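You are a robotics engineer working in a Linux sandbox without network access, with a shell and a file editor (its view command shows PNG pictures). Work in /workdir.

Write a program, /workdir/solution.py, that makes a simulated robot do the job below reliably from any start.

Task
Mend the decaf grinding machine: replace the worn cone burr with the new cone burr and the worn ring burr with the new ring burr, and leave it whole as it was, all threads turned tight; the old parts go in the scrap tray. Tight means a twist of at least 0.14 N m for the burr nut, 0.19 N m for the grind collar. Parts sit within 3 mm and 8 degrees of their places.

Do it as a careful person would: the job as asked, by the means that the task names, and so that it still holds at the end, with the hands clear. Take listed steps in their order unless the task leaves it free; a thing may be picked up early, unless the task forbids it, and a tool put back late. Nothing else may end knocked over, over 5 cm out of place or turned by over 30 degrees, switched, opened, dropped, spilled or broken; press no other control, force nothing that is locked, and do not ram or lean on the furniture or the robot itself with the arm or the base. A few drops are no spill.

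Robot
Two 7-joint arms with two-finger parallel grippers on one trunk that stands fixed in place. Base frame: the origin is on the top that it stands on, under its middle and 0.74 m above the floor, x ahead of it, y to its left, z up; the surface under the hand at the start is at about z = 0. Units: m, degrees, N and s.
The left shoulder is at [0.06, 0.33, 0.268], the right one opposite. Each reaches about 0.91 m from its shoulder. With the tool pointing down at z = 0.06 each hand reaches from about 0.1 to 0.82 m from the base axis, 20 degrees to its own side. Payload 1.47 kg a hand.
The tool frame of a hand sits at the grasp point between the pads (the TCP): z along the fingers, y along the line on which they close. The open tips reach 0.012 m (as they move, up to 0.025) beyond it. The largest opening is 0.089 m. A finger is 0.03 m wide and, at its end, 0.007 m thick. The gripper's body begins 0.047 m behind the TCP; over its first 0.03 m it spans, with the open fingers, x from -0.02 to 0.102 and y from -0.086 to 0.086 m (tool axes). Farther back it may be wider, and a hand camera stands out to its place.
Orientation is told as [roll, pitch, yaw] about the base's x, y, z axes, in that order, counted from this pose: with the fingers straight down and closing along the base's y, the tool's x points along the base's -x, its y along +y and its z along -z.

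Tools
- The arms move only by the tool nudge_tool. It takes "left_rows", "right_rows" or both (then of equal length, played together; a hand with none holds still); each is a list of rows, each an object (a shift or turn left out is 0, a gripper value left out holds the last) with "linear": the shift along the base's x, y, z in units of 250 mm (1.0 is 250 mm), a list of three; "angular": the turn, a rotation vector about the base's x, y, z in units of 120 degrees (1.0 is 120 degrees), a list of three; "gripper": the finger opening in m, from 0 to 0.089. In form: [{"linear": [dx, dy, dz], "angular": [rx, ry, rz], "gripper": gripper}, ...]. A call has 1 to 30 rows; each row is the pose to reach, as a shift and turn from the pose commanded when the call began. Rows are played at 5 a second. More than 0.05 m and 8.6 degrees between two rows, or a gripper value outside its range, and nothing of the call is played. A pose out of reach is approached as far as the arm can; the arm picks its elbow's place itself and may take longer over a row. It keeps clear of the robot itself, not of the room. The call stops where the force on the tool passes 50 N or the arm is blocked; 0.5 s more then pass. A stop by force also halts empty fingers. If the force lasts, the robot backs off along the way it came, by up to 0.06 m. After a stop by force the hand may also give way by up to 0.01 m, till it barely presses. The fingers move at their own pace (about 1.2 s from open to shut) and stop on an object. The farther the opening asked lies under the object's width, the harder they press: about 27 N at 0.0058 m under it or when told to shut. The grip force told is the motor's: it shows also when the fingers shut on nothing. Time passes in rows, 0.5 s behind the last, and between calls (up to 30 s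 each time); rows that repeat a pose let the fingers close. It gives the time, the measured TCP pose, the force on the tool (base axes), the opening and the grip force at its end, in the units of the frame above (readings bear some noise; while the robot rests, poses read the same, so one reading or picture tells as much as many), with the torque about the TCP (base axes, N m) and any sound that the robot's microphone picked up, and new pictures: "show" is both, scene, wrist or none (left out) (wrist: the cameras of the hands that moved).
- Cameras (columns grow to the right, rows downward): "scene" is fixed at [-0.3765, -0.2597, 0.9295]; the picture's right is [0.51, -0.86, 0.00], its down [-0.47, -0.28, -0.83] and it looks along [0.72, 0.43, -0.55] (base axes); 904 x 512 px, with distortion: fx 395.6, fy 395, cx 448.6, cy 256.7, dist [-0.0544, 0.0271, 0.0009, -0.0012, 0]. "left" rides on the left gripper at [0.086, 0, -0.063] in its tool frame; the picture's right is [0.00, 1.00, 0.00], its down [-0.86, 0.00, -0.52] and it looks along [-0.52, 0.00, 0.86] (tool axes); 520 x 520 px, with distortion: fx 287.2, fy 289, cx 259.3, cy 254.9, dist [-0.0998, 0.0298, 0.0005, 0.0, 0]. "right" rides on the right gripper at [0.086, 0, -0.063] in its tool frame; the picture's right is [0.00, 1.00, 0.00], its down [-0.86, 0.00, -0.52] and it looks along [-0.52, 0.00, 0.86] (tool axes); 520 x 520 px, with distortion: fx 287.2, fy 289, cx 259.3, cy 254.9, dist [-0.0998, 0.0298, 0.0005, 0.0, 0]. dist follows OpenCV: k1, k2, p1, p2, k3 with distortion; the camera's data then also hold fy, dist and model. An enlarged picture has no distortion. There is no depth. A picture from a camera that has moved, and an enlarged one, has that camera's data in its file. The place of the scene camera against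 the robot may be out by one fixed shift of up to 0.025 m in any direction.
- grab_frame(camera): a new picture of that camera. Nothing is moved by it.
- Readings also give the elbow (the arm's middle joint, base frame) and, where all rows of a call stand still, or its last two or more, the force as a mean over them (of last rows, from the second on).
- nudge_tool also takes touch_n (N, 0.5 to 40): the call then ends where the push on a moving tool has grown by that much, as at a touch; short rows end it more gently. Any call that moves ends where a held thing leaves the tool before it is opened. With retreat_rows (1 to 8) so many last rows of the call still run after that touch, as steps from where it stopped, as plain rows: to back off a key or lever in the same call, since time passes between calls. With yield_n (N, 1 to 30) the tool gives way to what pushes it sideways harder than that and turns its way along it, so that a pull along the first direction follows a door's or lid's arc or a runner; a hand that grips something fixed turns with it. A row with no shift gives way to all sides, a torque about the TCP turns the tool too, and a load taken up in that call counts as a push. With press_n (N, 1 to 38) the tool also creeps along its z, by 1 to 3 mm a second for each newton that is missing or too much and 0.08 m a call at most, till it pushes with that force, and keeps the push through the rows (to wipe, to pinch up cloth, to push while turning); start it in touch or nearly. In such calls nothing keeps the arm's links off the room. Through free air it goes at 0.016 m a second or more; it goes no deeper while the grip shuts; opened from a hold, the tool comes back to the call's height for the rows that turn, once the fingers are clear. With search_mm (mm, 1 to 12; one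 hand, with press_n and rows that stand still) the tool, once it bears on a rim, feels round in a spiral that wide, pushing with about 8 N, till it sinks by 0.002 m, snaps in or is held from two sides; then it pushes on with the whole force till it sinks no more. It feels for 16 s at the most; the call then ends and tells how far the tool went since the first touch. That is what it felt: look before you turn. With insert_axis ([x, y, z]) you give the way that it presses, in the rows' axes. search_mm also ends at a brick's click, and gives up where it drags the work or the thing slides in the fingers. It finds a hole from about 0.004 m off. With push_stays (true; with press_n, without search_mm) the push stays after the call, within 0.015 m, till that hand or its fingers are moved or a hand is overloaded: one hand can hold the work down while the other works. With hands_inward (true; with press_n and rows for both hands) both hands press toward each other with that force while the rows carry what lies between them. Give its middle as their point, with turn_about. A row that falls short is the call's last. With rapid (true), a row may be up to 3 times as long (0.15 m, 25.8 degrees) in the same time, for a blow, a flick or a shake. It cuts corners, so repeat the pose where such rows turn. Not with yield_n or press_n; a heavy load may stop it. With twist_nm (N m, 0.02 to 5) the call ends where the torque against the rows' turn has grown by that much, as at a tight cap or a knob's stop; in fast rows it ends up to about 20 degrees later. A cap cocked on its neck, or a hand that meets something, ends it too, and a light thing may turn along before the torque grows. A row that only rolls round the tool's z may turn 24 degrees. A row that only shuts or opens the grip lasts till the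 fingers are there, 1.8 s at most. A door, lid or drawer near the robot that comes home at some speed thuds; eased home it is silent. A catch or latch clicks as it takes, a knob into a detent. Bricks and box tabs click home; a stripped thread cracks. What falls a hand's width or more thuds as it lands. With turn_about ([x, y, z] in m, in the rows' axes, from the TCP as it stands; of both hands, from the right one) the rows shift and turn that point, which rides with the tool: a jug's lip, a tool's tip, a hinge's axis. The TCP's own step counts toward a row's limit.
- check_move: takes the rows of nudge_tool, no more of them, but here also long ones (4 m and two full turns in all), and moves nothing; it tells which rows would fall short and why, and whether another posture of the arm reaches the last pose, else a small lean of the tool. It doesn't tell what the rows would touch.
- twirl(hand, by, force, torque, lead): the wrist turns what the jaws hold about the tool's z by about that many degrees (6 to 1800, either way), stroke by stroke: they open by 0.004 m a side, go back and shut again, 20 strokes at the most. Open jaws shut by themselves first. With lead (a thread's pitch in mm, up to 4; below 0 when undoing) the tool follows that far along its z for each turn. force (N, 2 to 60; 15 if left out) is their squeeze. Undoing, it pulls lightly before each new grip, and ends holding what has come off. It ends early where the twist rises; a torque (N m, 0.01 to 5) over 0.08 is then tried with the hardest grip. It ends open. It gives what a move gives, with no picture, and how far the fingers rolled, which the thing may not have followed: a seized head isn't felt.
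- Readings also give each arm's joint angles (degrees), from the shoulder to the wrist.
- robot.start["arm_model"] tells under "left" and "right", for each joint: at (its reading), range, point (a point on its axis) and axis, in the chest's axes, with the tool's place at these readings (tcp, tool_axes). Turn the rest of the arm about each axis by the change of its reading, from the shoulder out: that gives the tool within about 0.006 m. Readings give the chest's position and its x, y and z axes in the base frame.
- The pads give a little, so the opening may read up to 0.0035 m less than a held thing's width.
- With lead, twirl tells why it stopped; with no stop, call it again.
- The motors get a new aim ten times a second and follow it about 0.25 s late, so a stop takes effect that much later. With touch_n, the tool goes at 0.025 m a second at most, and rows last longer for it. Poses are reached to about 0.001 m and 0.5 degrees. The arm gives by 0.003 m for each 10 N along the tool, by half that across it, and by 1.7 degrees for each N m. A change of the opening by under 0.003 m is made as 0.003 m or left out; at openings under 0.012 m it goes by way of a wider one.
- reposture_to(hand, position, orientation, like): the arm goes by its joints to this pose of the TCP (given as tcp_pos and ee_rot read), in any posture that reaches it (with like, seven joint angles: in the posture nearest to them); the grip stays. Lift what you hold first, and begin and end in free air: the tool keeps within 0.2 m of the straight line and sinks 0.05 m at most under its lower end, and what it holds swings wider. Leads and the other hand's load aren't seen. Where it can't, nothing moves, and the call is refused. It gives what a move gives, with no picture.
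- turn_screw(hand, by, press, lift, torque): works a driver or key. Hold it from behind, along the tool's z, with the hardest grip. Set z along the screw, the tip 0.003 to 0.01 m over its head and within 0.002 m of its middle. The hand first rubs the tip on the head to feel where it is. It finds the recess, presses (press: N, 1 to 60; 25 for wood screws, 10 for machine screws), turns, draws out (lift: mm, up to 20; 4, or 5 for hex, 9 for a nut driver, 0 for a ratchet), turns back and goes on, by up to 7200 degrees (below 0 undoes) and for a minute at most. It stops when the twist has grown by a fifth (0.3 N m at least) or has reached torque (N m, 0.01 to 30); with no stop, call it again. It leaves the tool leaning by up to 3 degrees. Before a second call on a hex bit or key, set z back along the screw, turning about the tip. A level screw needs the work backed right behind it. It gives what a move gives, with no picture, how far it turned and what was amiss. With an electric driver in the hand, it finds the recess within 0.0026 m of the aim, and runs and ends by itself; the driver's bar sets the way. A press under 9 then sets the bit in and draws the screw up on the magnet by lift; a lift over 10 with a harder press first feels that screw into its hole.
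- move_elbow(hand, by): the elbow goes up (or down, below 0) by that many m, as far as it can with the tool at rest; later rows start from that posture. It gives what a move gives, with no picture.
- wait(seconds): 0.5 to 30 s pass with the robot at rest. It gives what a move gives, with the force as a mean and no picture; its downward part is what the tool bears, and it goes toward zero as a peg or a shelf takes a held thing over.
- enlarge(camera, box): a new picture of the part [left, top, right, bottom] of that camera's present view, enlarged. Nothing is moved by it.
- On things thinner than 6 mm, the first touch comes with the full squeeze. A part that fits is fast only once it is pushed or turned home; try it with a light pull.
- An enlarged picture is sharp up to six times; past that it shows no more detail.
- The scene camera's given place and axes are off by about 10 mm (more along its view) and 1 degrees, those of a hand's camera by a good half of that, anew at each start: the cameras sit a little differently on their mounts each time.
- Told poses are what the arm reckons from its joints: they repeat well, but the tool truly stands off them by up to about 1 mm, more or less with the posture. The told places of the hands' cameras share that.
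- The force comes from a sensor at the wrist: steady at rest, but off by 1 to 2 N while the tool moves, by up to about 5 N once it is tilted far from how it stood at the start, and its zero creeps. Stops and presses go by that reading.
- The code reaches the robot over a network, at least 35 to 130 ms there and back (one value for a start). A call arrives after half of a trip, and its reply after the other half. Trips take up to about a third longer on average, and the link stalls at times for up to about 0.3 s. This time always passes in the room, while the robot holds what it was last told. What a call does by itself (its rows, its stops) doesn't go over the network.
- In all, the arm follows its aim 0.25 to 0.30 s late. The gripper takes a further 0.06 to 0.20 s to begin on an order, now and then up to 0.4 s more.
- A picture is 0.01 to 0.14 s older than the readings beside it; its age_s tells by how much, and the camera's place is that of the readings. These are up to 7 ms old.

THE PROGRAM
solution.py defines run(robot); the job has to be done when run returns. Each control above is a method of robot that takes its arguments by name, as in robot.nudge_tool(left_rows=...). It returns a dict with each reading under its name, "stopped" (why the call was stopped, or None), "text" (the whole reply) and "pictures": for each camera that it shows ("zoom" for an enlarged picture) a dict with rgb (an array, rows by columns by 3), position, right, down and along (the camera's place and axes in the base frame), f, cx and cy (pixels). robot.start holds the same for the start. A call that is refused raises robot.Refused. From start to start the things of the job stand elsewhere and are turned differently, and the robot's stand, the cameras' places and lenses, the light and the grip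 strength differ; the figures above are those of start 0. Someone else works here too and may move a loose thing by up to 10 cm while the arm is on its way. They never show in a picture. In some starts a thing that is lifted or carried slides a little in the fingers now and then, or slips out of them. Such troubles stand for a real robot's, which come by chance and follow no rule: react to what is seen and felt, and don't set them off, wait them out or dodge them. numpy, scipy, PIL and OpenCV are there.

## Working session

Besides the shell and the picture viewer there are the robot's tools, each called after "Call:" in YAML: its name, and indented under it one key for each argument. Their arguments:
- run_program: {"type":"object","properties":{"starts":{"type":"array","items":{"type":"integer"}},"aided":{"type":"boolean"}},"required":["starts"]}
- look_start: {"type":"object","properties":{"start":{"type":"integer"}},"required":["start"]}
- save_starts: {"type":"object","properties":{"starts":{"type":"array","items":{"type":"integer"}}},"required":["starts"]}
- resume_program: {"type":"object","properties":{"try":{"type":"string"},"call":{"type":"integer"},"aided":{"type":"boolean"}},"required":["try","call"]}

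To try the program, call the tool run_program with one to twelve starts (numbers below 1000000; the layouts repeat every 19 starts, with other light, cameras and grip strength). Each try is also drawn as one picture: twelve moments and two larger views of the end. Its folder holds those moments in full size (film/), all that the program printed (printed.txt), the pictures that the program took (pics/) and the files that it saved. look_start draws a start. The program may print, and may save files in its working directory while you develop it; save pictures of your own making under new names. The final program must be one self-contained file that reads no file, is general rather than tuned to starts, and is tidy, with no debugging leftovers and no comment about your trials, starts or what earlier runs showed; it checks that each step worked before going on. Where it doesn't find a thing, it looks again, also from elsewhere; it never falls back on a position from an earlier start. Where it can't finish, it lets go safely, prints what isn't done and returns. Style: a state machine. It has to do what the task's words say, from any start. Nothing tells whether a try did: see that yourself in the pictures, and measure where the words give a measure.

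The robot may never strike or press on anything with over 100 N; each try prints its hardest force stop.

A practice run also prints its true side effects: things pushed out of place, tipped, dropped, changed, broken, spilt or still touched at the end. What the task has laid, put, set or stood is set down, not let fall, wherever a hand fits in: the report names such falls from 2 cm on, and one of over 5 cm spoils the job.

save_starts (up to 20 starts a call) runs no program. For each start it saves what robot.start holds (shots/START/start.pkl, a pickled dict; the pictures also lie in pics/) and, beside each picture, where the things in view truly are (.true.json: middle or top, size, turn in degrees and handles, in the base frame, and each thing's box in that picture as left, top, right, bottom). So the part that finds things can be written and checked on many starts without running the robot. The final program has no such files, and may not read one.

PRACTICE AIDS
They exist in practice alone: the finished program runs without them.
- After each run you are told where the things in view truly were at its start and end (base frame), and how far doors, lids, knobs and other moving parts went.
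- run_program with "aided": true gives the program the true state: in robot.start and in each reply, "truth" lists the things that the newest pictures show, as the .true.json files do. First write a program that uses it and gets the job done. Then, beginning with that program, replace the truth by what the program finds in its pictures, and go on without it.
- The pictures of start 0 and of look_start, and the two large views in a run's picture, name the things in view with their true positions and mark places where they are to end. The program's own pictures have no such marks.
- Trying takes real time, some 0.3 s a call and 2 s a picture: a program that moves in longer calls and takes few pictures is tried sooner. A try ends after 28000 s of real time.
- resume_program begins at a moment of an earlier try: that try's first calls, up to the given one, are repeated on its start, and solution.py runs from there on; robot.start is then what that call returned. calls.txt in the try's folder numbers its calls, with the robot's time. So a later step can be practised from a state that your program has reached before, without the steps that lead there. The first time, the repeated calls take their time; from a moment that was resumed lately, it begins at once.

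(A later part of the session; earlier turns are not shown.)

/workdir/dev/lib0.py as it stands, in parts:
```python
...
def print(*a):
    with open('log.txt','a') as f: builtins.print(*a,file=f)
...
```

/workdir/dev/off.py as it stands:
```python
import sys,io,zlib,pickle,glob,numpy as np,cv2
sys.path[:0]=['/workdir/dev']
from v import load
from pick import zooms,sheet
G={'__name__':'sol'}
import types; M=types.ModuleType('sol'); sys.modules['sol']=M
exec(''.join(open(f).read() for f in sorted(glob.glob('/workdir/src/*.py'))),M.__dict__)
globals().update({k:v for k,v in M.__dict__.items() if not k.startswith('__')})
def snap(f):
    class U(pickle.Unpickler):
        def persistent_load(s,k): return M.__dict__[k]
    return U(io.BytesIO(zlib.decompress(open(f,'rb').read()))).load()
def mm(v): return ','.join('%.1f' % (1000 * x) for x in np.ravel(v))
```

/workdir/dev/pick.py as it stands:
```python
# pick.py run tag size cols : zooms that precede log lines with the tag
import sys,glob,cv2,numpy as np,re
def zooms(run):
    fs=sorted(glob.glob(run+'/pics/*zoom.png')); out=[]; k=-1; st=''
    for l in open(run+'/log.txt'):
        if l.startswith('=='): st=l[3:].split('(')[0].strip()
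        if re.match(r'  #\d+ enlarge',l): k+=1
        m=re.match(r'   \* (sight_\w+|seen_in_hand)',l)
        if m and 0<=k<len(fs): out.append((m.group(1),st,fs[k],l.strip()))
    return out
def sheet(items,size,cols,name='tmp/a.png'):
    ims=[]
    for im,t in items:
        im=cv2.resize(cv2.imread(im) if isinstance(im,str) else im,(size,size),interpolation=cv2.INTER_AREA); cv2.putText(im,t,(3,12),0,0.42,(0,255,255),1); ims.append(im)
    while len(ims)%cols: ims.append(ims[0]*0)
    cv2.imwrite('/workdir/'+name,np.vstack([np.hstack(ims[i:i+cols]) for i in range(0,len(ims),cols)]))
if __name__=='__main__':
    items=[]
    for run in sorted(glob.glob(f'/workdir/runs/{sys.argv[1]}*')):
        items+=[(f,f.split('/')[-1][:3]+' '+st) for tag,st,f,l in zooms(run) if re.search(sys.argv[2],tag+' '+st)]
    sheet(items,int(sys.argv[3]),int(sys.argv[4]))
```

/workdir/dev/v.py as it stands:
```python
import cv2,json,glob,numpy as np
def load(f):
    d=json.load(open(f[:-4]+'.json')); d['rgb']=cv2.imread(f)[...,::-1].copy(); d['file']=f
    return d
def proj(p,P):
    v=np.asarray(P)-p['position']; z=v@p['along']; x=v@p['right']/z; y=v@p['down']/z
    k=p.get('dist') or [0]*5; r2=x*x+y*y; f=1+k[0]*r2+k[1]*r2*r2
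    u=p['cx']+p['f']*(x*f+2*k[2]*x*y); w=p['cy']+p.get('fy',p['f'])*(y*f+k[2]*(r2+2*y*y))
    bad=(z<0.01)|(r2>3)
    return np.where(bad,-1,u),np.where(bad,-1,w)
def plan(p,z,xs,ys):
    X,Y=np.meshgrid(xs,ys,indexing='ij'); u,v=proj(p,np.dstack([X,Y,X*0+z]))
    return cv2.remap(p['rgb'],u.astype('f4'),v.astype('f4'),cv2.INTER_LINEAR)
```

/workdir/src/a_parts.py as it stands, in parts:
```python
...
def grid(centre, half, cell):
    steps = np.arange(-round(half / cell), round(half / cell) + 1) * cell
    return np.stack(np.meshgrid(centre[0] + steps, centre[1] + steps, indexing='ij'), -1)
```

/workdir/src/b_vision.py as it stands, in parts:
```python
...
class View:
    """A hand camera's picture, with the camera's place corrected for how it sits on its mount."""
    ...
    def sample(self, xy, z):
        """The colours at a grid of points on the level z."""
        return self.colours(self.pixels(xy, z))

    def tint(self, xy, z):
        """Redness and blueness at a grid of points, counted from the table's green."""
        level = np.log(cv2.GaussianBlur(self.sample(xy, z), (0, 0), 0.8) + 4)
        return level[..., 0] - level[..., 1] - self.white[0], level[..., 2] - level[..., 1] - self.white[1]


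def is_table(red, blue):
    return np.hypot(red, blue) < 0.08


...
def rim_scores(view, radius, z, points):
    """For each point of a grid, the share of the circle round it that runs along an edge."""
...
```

```bash
cd /workdir; sed -n '/== insert burr nut/,$p' runs/026_start18/log.txt | grep -E "^==|touch|sight_mach|seen|is_fast" | sed -E 's/ r=[^ ]+//; s/ Tz=[^ ]+//; s/stopped in row.*//; s/mv r \{.touch_n.: //' | cut -c1-140 | head -64; grep -c "sight_part False" runs/026*/log.txt | tr '\n' ' '; grep -c "== search" runs/026*/log.txt | cut -d: -f2 | tr '\n' ' '
```

```text
== insert burr nut (after call 292, 437s)
   * sight_machine None axis=291.9,-6.5 [true 369.0,8.0,229.0 tilt 1]
   * seen_in_hand burr nut 25.9 true x,y=0.9,-0.7 hold=28.8 tilt=1 believed off=0.5 hold=26.7
  #300 448s 3.0} p=292.1,-6.1,200.3 F=-0.1,0.9,-0.6 g=19.4 
  #303 452s 3.0} p=291.3,-6.4,200.3 F=-0.8,1.4,-0.3 g=19.4 
  #306 456s 3.0} p=292.1,-6.5,201.9 F=-3.0,1.2,-0.9 g=19.4 
  #309 461s 3.0} p=293.0,-5.9,200.6 F=-0.3,-0.2,0.3 g=19.4 
  #312 465s 3.0} p=293.4,-6.8,200.5 F=-1.1,-0.3,0.3 g=19.4 
  #315 470s 3.0} p=292.4,-6.0,200.4 F=0.1,-0.4,0.1 g=19.4 
  #318 474s 3.0} p=292.0,-6.6,200.3 F=-0.3,0.0,0.3 g=19.4 
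== insert burr nut (after call 320, 476s)
   * sight_machine None axis=291.8,-7.0 [true 369.0,9.0,229.0 tilt 1]
   * seen_in_hand burr nut 26.7 true x,y=1.2,-0.6 hold=29.4 tilt=1 believed off=0.5 hold=26.7
  #328 484s 3.0} p=291.9,-6.8,200.4 F=-0.8,-0.3,0.6 g=19.4 
  #331 488s 3.0} p=291.5,-7.3,202.5 F=0.3,-0.4,0.0 g=20.2 
  #334 493s 3.0} p=293.0,-6.8,200.6 F=0.0,-0.8,0.4 g=19.4 
  #337 497s 3.0} p=291.1,-5.8,200.5 F=-0.4,-0.4,0.7 g=19.4 
  #340 500s 3.0} p=293.7,-8.3,203.1 F=-0.8,0.1,0.2 g=19.4 
  #343 504s 3.0} p=292.6,-5.3,202.8 F=-0.8,0.2,-0.1 g=19.4 
  #346 508s 3.0} p=291.7,-8.1,203.3 F=-0.5,-0.3,0.6 g=19.4 
== set_down burr nut (after call 348, 510s)
   * seen_in_hand burr nut 30.9 true x,y=-0.6,0.2 hold=32.8 tilt=0 believed off=0.5 hold=26.7
  #356 521s 3.0} p=272.3,263.6,34.5 F=-0.5,-0.2,-0.2 g=20.2 
  #357 523s 2} p=272.5,264.2,32.5 F=-0.2,-0.2,0.8 g=20.2 
== grasp burr nut (after call 359, 527s)
  #366 534s 4} p=271.9,263.3,27.0 F=-0.5,0.1,0.0 g=43.6 
   * seen_in_hand burr nut 26.3 true x,y=-0.4,0.2 hold=27.3 tilt=0 believed off=1.1 hold=27.3
== lift burr nut (after call 368, 535s)
   * seen_in_hand burr nut 26.2 true x,y=-0.4,-0.3 hold=27.2 tilt=0 believed off=1.1 hold=27.3
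== insert burr nut (after call 370, 538s)
   * sight_machine None axis=290.7,-5.7 [true 368.0,7.0,229.0 tilt 1]
   * seen_in_hand burr nut 26.4 true x,y=1.1,-0.6 hold=29.9 tilt=1 believed off=1.1 hold=27.3
  #378 549s 3.0} p=291.6,-5.2,200.7 F=-1.1,2.0,0.0 g=19.4 
  #381 553s 3.0} p=291.0,-6.1,201.4 F=0.7,1.4,-3.3 g=19.4 
  #384 557s 3.0} p=291.9,-5.5,201.4 F=-0.9,-0.6,0.2 g=19.4 
  #387 561s 3.0} p=291.9,-4.6,201.6 F=-0.5,-0.9,0.5 g=19.4 
  #390 566s 3.0} p=292.3,-5.6,201.2 F=-0.3,0.4,0.5 g=19.4 
  #393 570s 3.0} p=291.9,-5.0,201.4 F=-0.6,-0.4,0.3 g=19.4 
  #396 573s 3.0} p=292.0,-6.3,203.3 F=0.4,-0.3,-0.9 g=19.4 
== insert burr nut (after call 398, 576s)
   * sight_machine None axis=290.8,-6.9 [true 366.0,9.0,228.0 tilt 2]
   * seen_in_hand burr nut 28.4 true x,y=1.9,-0.6 hold=31.6 tilt=2 believed off=1.1 hold=27.3
  #406 584s 3.0} p=291.0,-6.5,202.8 F=-0.2,0.3,0.2 g=20.2 
  #409 589s 3.0} p=290.3,-7.1,203.0 F=-0.2,1.7,0.4 g=20.2 
  #412 592s 3.0} p=293.5,-6.6,205.6 F=-0.3,0.2,0.1 g=20.2 
  #415 596s 3.0} p=290.5,-6.1,203.8 F=-0.4,-0.5,-0.1 g=20.2 
  #418 601s 3.0} p=291.1,-5.7,205.5 F=-1.9,2.9,-1.0 g=20.2 
  #421 605s 3.0} p=293.8,-6.1,207.0 F=-0.3,-0.3,0.0 g=20.2 
  #424 608s 3.0} p=291.3,-8.0,207.2 F=-0.6,-0.2,0.0 g=20.2 
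== set_down burr nut (after call 426, 610s)
   * seen_in_hand burr nut 29.8 true x,y=-0.9,0.4 hold=32.6 tilt=4 believed off=1.1 hold=29.4
  #434 621s 3.0} p=272.1,263.0,33.0 F=-0.3,-0.1,-0.5 g=20.2 
  #435 623s 2} p=272.1,263.2,32.4 F=-0.6,0.3,0.3 g=20.2 
== grasp burr nut (after call 437, 627s)
  #444 634s 4} p=272.7,263.4,27.0 F=-0.3,-0.3,-0.2 g=43.9 
   * seen_in_hand burr nut 26.5 true x,y=-0.3,1.4 hold=27.7 tilt=0 believed off=-0.1 hold=27.7
== lift burr nut (after call 446, 635s)
   * seen_in_hand burr nut 26.4 true x,y=-0.4,0.3 hold=28.0 tilt=0 believed off=-0.1 hold=27.7
== insert burr nut (after call 448, 639s)
   * sight_machine None axis=290.6,-6.2 [true 369.0,9.0,223.0 tilt 0]
   * seen_in_hand burr nut 32.0 true x,y=-0.1,-0.7 hold=34.2 tilt=0 believed off=-0.1 hold=27.7
  #456 650s 3.0} p=290.1,-6.3,206.0 F=-2.0,-0.4,-0.5 g=20.2 
== screw burr nut (after call 456, 650s)
   * is_fast True
runs/026_start12/log.txt:0 runs/026_start13/log.txt:0 runs/026_start14/log.txt:0 runs/026_start15/log.txt:0 runs/026_start16/log.txt:0 runs/026_start17/log.txt:0 runs/026_start18/log.txt:0 runs/026_start19/log.txt:1 runs/026_start20/log.txt:0 runs/026_start21/log.txt:0 runs/026_start23/log.txt:0 runs/026_start24/log.txt:0 1 3 2 2 2 2 1 3 0 0 3 2 
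```

```bash
cd /workdir; sed -n '/== screw burr nut/,$p' runs/026_start18/log.txt | grep -vE "check_move|enlarge|TRUTH" | sed -E 's/ r=[^ ]+,[^ ]+,/ y=/' | cut -c1-150 | head -70 | tail -52;  grep -B8 -A14 "sight_part False" runs/026_start19/log.txt | grep -E "^==|\*" | cut -c1-150
```

```text
  #473 689s mv r  p=290.6,-6.3,196.1 y=94.3 F=-0.5,0.3,-0.4 Tz=0.03 g=31.7 
  #474 692s mv r  p=291.0,-5.8,196.0 y=14.6 F=-0.3,0.1,-0.3 Tz=0.04 g=31.7 
  #475 694s mv r  p=291.0,-6.2,195.8 y=14.5 F=0.0,-2.3,-0.3 Tz=0.02 g=20.5 
  #476 697s mv r  p=290.7,-6.0,195.1 y=94.5 F=-0.9,-0.1,0.0 Tz=0.05 g=19.4 
  #477 698s mv r  p=290.7,-6.0,195.1 y=94.5 F=-0.7,0.5,0.0 Tz=0.04 g=31.7 
  #478 702s mv r  p=290.9,-5.7,194.9 y=14.6 F=-0.7,0.1,-0.7 Tz=0.04 g=31.7 
  #479 703s mv r  p=291.1,-6.0,194.9 y=14.6 F=-0.3,-1.5,-0.7 Tz=0.02 g=20.5 
  #480 707s mv r  p=290.6,-5.8,194.1 y=94.3 F=-0.5,-0.7,-0.1 Tz=0.06 g=19.4 
  #481 708s mv r  p=290.5,-5.8,194.0 y=94.3 F=-0.4,-0.1,-0.4 Tz=0.04 g=31.7 
  #482 712s mv r  p=291.3,-5.3,193.6 y=14.7 F=-0.2,0.3,-0.7 Tz=0.04 g=31.7 
  #483 713s mv r  p=291.5,-6.2,193.6 y=14.5 F=0.2,-2.2,-0.4 Tz=0.02 g=20.5 
  #484 716s mv r  p=290.8,-5.9,192.8 y=94.2 F=-0.7,-0.2,-0.7 Tz=0.06 g=19.4 
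  #485 718s mv r  p=290.8,-5.9,192.7 y=94.2 F=-1.0,-0.1,-0.5 Tz=0.04 g=31.7 
  #486 721s mv r  p=291.1,-6.0,192.9 y=14.4 F=-0.5,0.4,-0.4 Tz=0.04 g=31.7 
  #487 723s mv r  p=291.2,-6.1,192.9 y=14.3 F=-0.1,-0.5,-0.4 Tz=0.02 g=20.5 
  #488 726s mv r  p=290.8,-5.7,192.3 y=94.7 F=0.0,0.1,-0.4 Tz=0.32 g=19.4 
  #489 728s mv r  p=290.8,-5.6,192.2 y=94.2 F=0.0,-0.1,-0.4 Tz=0.04 g=31.7 
  #490 731s mv r  p=291.2,-5.6,192.1 y=-35.4 F=-0.5,0.1,-0.3 Tz=0.04 g=31.7 
  #491 732s mv r  p=291.0,-6.0,192.0 y=-35.5 F=-1.9,-1.7,-0.1 Tz=0.04 g=19.4 
  #492 733s mv r {'twist_nm': 0.22000000000000003} p=290.8,-5.9,192.0 y=-39.5 F=-0.9,-0.4,-0.5 Tz=-0.04 g=19.4 stopped in row 3 (right hand): the torq
  #493 734s mv r  p=290.8,-5.9,192.0 y=-39.0 F=-0.8,0.1,-0.4 Tz=0.05 g=31.7 
  #494 736s mv r  p=290.8,-6.0,191.8 y=-35.3 F=-1.0,0.3,-0.4 Tz=0.04 g=31.7 
  #495 737s mv r  p=290.8,-6.0,191.8 y=-35.4 F=-0.3,0.7,-0.2 Tz=-0.04 g=20.2 
  #496 738s mv r {'twist_nm': 0.22000000000000003} p=290.3,-5.7,191.5 y=-40.8 F=-0.2,-0.9,-0.3 Tz=0.02 g=19.4 stopped in row 3 (right hand): the torqu
== let_go burr nut (after call 496, 738s)
  #497 740s mv r  p=290.3,-5.7,191.5 y=-40.3 F=-0.5,-0.1,-0.3 Tz=0.04 g=43.6 
  #498 740s mv r  p=290.5,-6.1,213.8 y=-40.3 F=-0.4,0.0,-0.3 Tz=0.04 g=43.9 
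  #499 742s mv r  p=290.5,-6.0,213.6 y=-40.3 F=-0.4,0.3,-0.3 Tz=0.04 g=0.0 
  #500 745s mv r {'touch_n': 3.0} p=290.8,-5.9,205.1 y=-40.3 F=-0.3,-0.3,0.5 Tz=0.05 g=0.0 stopped in row 12 (right hand): TOUCH
  #501 746s mv r  p=290.1,-5.9,250.1 y=-40.2 F=-0.4,-0.2,-0.7 Tz=0.04 g=0.0 
== grasp burr nut (after call 501, 746s)
  #503 753s mv r  p=288.5,73.3,250.4 y=94.2 F=-0.7,0.2,-0.1 Tz=0.05 g=0.0 
   * find_rim 290.8,-6.1 z=180 r=7.05 q=0.96 s=0.78
   * sight_machine None axis=290.8,-6.1 [true 290.0,-7.0,172.0 tilt 0]
  #505 754s mv r  p=290.9,-6.5,249.7 y=94.3 F=-0.4,0.2,-0.2 Tz=0.04 g=43.6 
  #506 755s mv r  p=291.0,-6.4,213.8 y=94.3 F=-0.2,-0.2,-0.1 Tz=0.04 g=43.6 
  #507 757s mv r {'touch_n': 4} p=291.0,-6.5,191.5 y=94.3 F=-0.2,0.1,-0.2 Tz=0.04 g=43.6 
  #508 758s mv r  p=290.6,-6.4,192.4 y=94.3 F=-0.7,0.8,-0.2 Tz=0.1 g=19.4 
   * find_rim 290.7,-6.8 z=182 r=7.04 q=0.98 s=0.95
   * seen_in_hand burr nut 26.1 true x,y=0.6,0.6 hold=28.4 tilt=0 believed off=-0.3 hold=27.3
== loosen burr nut (after call 509, 758s)
  #510 762s mv r  p=290.9,-6.2,193.1 y=14.5 F=-1.2,-0.3,0.7 Tz=0.05 g=19.4 
  #511 763s mv r  p=290.9,-6.2,193.1 y=14.5 F=-0.7,0.6,-0.3 Tz=0.04 g=31.7 
  #512 766s mv r  p=290.7,-6.0,193.1 y=94.3 F=-0.5,-0.5,0.0 Tz=0.04 g=31.7 
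  #513 768s mv r  p=290.7,-6.0,193.1 y=94.4 F=-0.1,0.0,0.1 Tz=0.05 g=20.5 
  #514 772s mv r  p=291.3,-6.1,193.8 y=14.7 F=1.6,1.9,-0.9 Tz=0.02 g=19.4 
  #515 773s mv r  p=290.5,-6.6,194.6 y=14.4 F=-0.7,0.0,-0.8 Tz=0.04 g=31.7 
  #516 776s mv r  p=290.7,-6.6,194.1 y=94.4 F=-0.7,0.4,-0.3 Tz=0.04 g=31.7 
  #517 778s mv r  p=290.7,-6.6,194.1 y=94.5 F=-0.7,0.3,-0.3 Tz=0.05 g=20.5 
  #518 781s mv r  p=291.0,-6.4,194.8 y=14.5 F=-1.3,-0.1,-0.2 Tz=0.02 g=19.4 
  #519 783s mv r  p=291.0,-6.4,194.7 y=14.4 F=-0.7,0.1,-0.2 Tz=0.05 g=31.7 
  #520 786s mv r  p=290.6,-6.8,194.9 y=94.3 F=-0.5,0.5,-0.2 Tz=0.04 g=31.7 
== grasp burr nut (after call 284, 432s)
   * find_rim None
   * sight_part False 264.5,192.0 foot 0.0 [true 335.0,222.0,8.0 tilt 0]
== search burr nut (after call 288, 433s)
   * find_rim 334.0,222.4 z=15 r=7.06 q=0.88 s=0.88
   * find_rim 334.1,221.6 z=15 r=7.00 q=1.00 s=0.93
   * sight_part True 334.1,221.6 foot 0.0 [true 335.0,222.0,8.0 tilt 0]
== grasp burr nut (after call 297, 438s)
```

```bash
cd /workdir; for p in "new cone" "burr nut" "new ring" "grind collar" hopper; do echo -n "$p: "; for f in runs/026*/log.txt; do grep -A4 "== let_go $p" $f | grep touch | sed -E 's/.*p=[^,]+,[^,]+,([0-9.]+) .*/\1/' | tr '\n' ' '; done; echo; done; grep -A40 "== screw grind collar" runs/026_start14/log.txt | sed -E 's/ r=[^ ]+,[^ ]+,/ y=/' | grep -E "g=6|fast|==" | cut -c1-150 | head -30; sed -n '/== screw burr nut/,/== let_go/p' runs/026_start16/log.txt | sed -E 's/ r=[^ ]+,[^ ]+,/ y=/' | grep -E "g=19|fast|==" | cut -c1-140 | tail -9
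```

```text
new cone: 189.3 189.4 189.4 189.2 189.2 189.1 188.8 188.8 189.2 
burr nut: 203.3 203.3 203.4 203.3 203.3 205.1 202.9 203.3 203.1 
new ring: 186.9 186.5 186.7 186.6 186.7 186.4 186.4 186.6 
grind collar: 202.7 203.4 202.6 202.8 202.7 202.6 202.8 202.7 
hopper: 270.3 270.6 270.0 270.3 270.3 270.1 270.3 270.3 
== screw grind collar (after call 463, 725s)
  #464 726s mv r  p=214.4,20.5,179.7 y=26.5 F=3.2,0.5,-1.0 Tz=0.02 g=61.6 
  #465 732s mv r  p=213.8,21.0,179.4 y=106.1 F=-0.8,1.9,4.0 Tz=0.03 g=61.6 
  #466 734s mv r  p=213.8,20.4,181.1 y=106.3 F=0.8,-2.4,-1.8 Tz=0.01 g=61.6 
  #467 735s mv r  p=213.9,20.3,180.3 y=106.3 F=0.7,-1.3,0.2 Tz=0.02 g=61.6 
   * is_fast False
  #470 741s mv r  p=213.0,19.8,178.2 y=26.0 F=0.8,-3.9,2.7 Tz=-0.03 g=62.9 
  #471 744s mv r  p=214.2,19.3,176.7 y=105.6 F=5.0,-2.0,1.0 Tz=0.05 g=62.9 
  #474 751s mv r  p=212.9,19.8,177.0 y=26.0 F=0.5,-4.0,1.4 Tz=0.03 g=61.9 
  #475 754s mv r  p=214.0,19.2,175.5 y=105.8 F=2.5,-2.4,1.6 Tz=0.05 g=61.9 
  #478 761s mv r  p=212.8,19.8,175.9 y=26.3 F=0.5,-4.0,1.5 Tz=0.03 g=62.9 
  #479 764s mv r  p=214.1,19.3,174.0 y=105.5 F=3.1,-1.9,1.2 Tz=0.01 g=62.9 
  #482 770s mv r  p=212.9,20.9,173.9 y=-23.7 F=0.4,-0.2,0.7 Tz=0.03 g=62.9 
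  #483 777s mv r {'twist_nm': 0.27} p=214.7,20.3,172.8 y=165.9 F=5.0,1.6,0.1 Tz=0.04 g=62.9 
  #486 783s mv r  p=212.9,20.7,172.6 y=-23.8 F=0.6,-0.1,0.6 Tz=0.01 g=62.3 
  #487 786s mv r {'twist_nm': 0.27} p=213.6,21.2,172.6 y=-86.7 F=0.8,0.0,0.5 Tz=-0.27 g=61.6 stopped in row 12 (right hand): the torque grew by the am
  #490 790s mv r  p=213.9,20.3,172.1 y=-23.3 F=0.3,-0.3,0.5 Tz=0.02 g=62.3 
  #491 791s mv r {'twist_nm': 0.27} p=214.2,20.1,172.1 y=-26.2 F=0.4,-2.2,1.9 Tz=-0.27 g=61.6 stopped in row 2 (right hand): the torque grew by the am
== let_go grind collar (after call 491, 791s)
== grasp hopper (after call 496, 799s)
  #288 432s mv r  p=289.8,-45.3,197.5 y=90.7 F=-0.2,-0.2,0.1 Tz=-0.02 g=19.6 
  #289 433s mv r  p=289.8,-45.3,197.5 y=90.8 F=1.0,0.9,-5.7 Tz=-0.03 g=19.6 
  #290 434s mv r  p=289.8,-45.3,197.5 y=90.8 F=-1.3,-0.8,-0.8 Tz=-0.03 g=19.6 
   * is_fast True
  #305 469s mv r  p=289.4,-45.4,195.2 y=11.2 F=0.1,-1.6,0.2 Tz=0.0 g=19.6 
  #306 472s mv r  p=290.0,-45.8,194.2 y=91.0 F=-1.1,-2.6,2.4 Tz=0.01 g=19.6 
  #322 512s mv r {'twist_nm': 0.22000000000000003} p=290.1,-45.0,191.0 y=-92.9 F=-0.8,0.0,-0.1 Tz=-0.23 g=19.6 stopped in row 11 (right hand
  #326 518s mv r {'twist_nm': 0.22000000000000003} p=289.8,-45.2,190.8 y=-50.4 F=-0.3,-0.4,-0.4 Tz=-0.21 g=19.6 stopped in row 4 (right hand
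== let_go burr nut (after call 326, 518s)
```

```bash
cd /workdir; cat > dev/t7.py <<'E'
from off import *
import matplotlib; 
E
cat > dev/t7.py <<'E'
from off import *
def job(run): return snap(sorted(glob.glob(f'/workdir/runs/{run}/snap_*'))[-1])
items=[]
for run,f,xy,z,R in (('026_start12','265',(0.32,0.156),0.015,0.0105),('029_start3','125',(0.226,0.054),0.04,0.0315),('029_start8','152',(0.157,-0.273),0.036,0.0315),('029_start7','152',(0.232,-0.036),0.022,0.024),
                 ('029_start0','222',(0.125,0.074),0.0105,0.0105),('029_start7','216',(0.281,-0.119),0.0105,0.0105),('029_start0','151',(0.363,0.007),0.024,0.024)):
    arm=job(run).arms['right']; v=View(load(f'/workdir/runs/{run}/pics/{f}_zoom.png'),arm.mount,arm.white)
    xy=np.array(xy); P=grid(xy,R+0.01,0.0002)
    best=[]
    for r in np.arange(0.003,R+0.002,0.0003):
        S=rim_scores(v,r,z,P); m=np.linalg.norm(P-xy,axis=-1)<0.003; best.append((r,(S*m).max()))
    b=np.array(best); pk=[i for i in range(1,len(b)-1) if b[i,1]>0.35 and b[i,1]>=b[i-1,1] and b[i,1]>=b[i+1,1]]
    print(run,f,[(round(b[i,0]*1000,1),round(b[i,1],2)) for i in pk])
    im=v.sample(P,z)[...,::-1].clip(0,255).astype('u1').copy(); items.append((im,f))
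    items.append((np.dstack([255*(~is_table(*v.tint(P,z))).astype('u1')]*3).copy(),''))
sheet(items,220,7)
E
cd dev; python3 t7.py
```

```text
026_start12 265 [(np.float64(5.1), np.float64(0.94)), (np.float64(7.8), np.float64(0.52)), (np.float64(9.9), np.float64(0.98))]
029_start3 125 [(np.float64(15.9), np.float64(0.54)), (np.float64(17.7), np.float64(0.65)), (np.float64(18.9), np.float64(0.54)), (np.float64(19.5), np.float64(0.52)), (np.float64(21.0), np.float64(0.61)), (np.float64(22.5), np.float64(0.75)), (np.float64(23.7), np.float64(0.96)), (np.float64(26.1), np.float64(0.73)), (np.float64(28.2), np.float64(0.95)), (np.float64(29.4), np.float64(0.62)), (np.float64(31.2), np.float64(0.86))]
029_start8 152 [(np.float64(18.6), np.float64(0.48)), (np.float64(20.4), np.float64(0.51)), (np.float64(22.2), np.float64(0.57)), (np.float64(24.0), np.float64(0.79)), (np.float64(25.8), np.float64(0.71)), (np.float64(27.6), np.float64(0.77)), (np.float64(28.5), np.float64(0.96)), (np.float64(30.0), np.float64(0.61)), (np.float64(30.9), np.float64(0.64)), (np.float64(31.5), np.float64(0.85))]
029_start7 152 [(np.float64(9.6), np.float64(0.36)), (np.float64(11.7), np.float64(0.59)), (np.float64(12.9), np.float64(0.76)), (np.float64(14.7), np.float64(0.44)), (np.float64(17.4), np.float64(0.75)), (np.float64(18.9), np.float64(0.47)), (np.float64(20.7), np.float64(0.56)), (np.float64(22.2), np.float64(0.61)), (np.float64(23.7), np.float64(0.97)), (np.float64(25.2), np.float64(0.69))]
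029_start0 222 [(np.float64(3.9), np.float64(0.4)), (np.float64(8.1), np.float64(0.56)), (np.float64(9.0), np.float64(0.48)), (np.float64(10.5), np.float64(0.49))]
029_start7 216 [(np.float64(3.9), np.float64(0.39)), (np.float64(6.3), np.float64(0.55)), (np.float64(7.8), np.float64(0.68)), (np.float64(9.3), np.float64(0.61)), (np.float64(10.5), np.float64(0.64)), (np.float64(12.0), np.float64(0.51))]
029_start0 151 []
```

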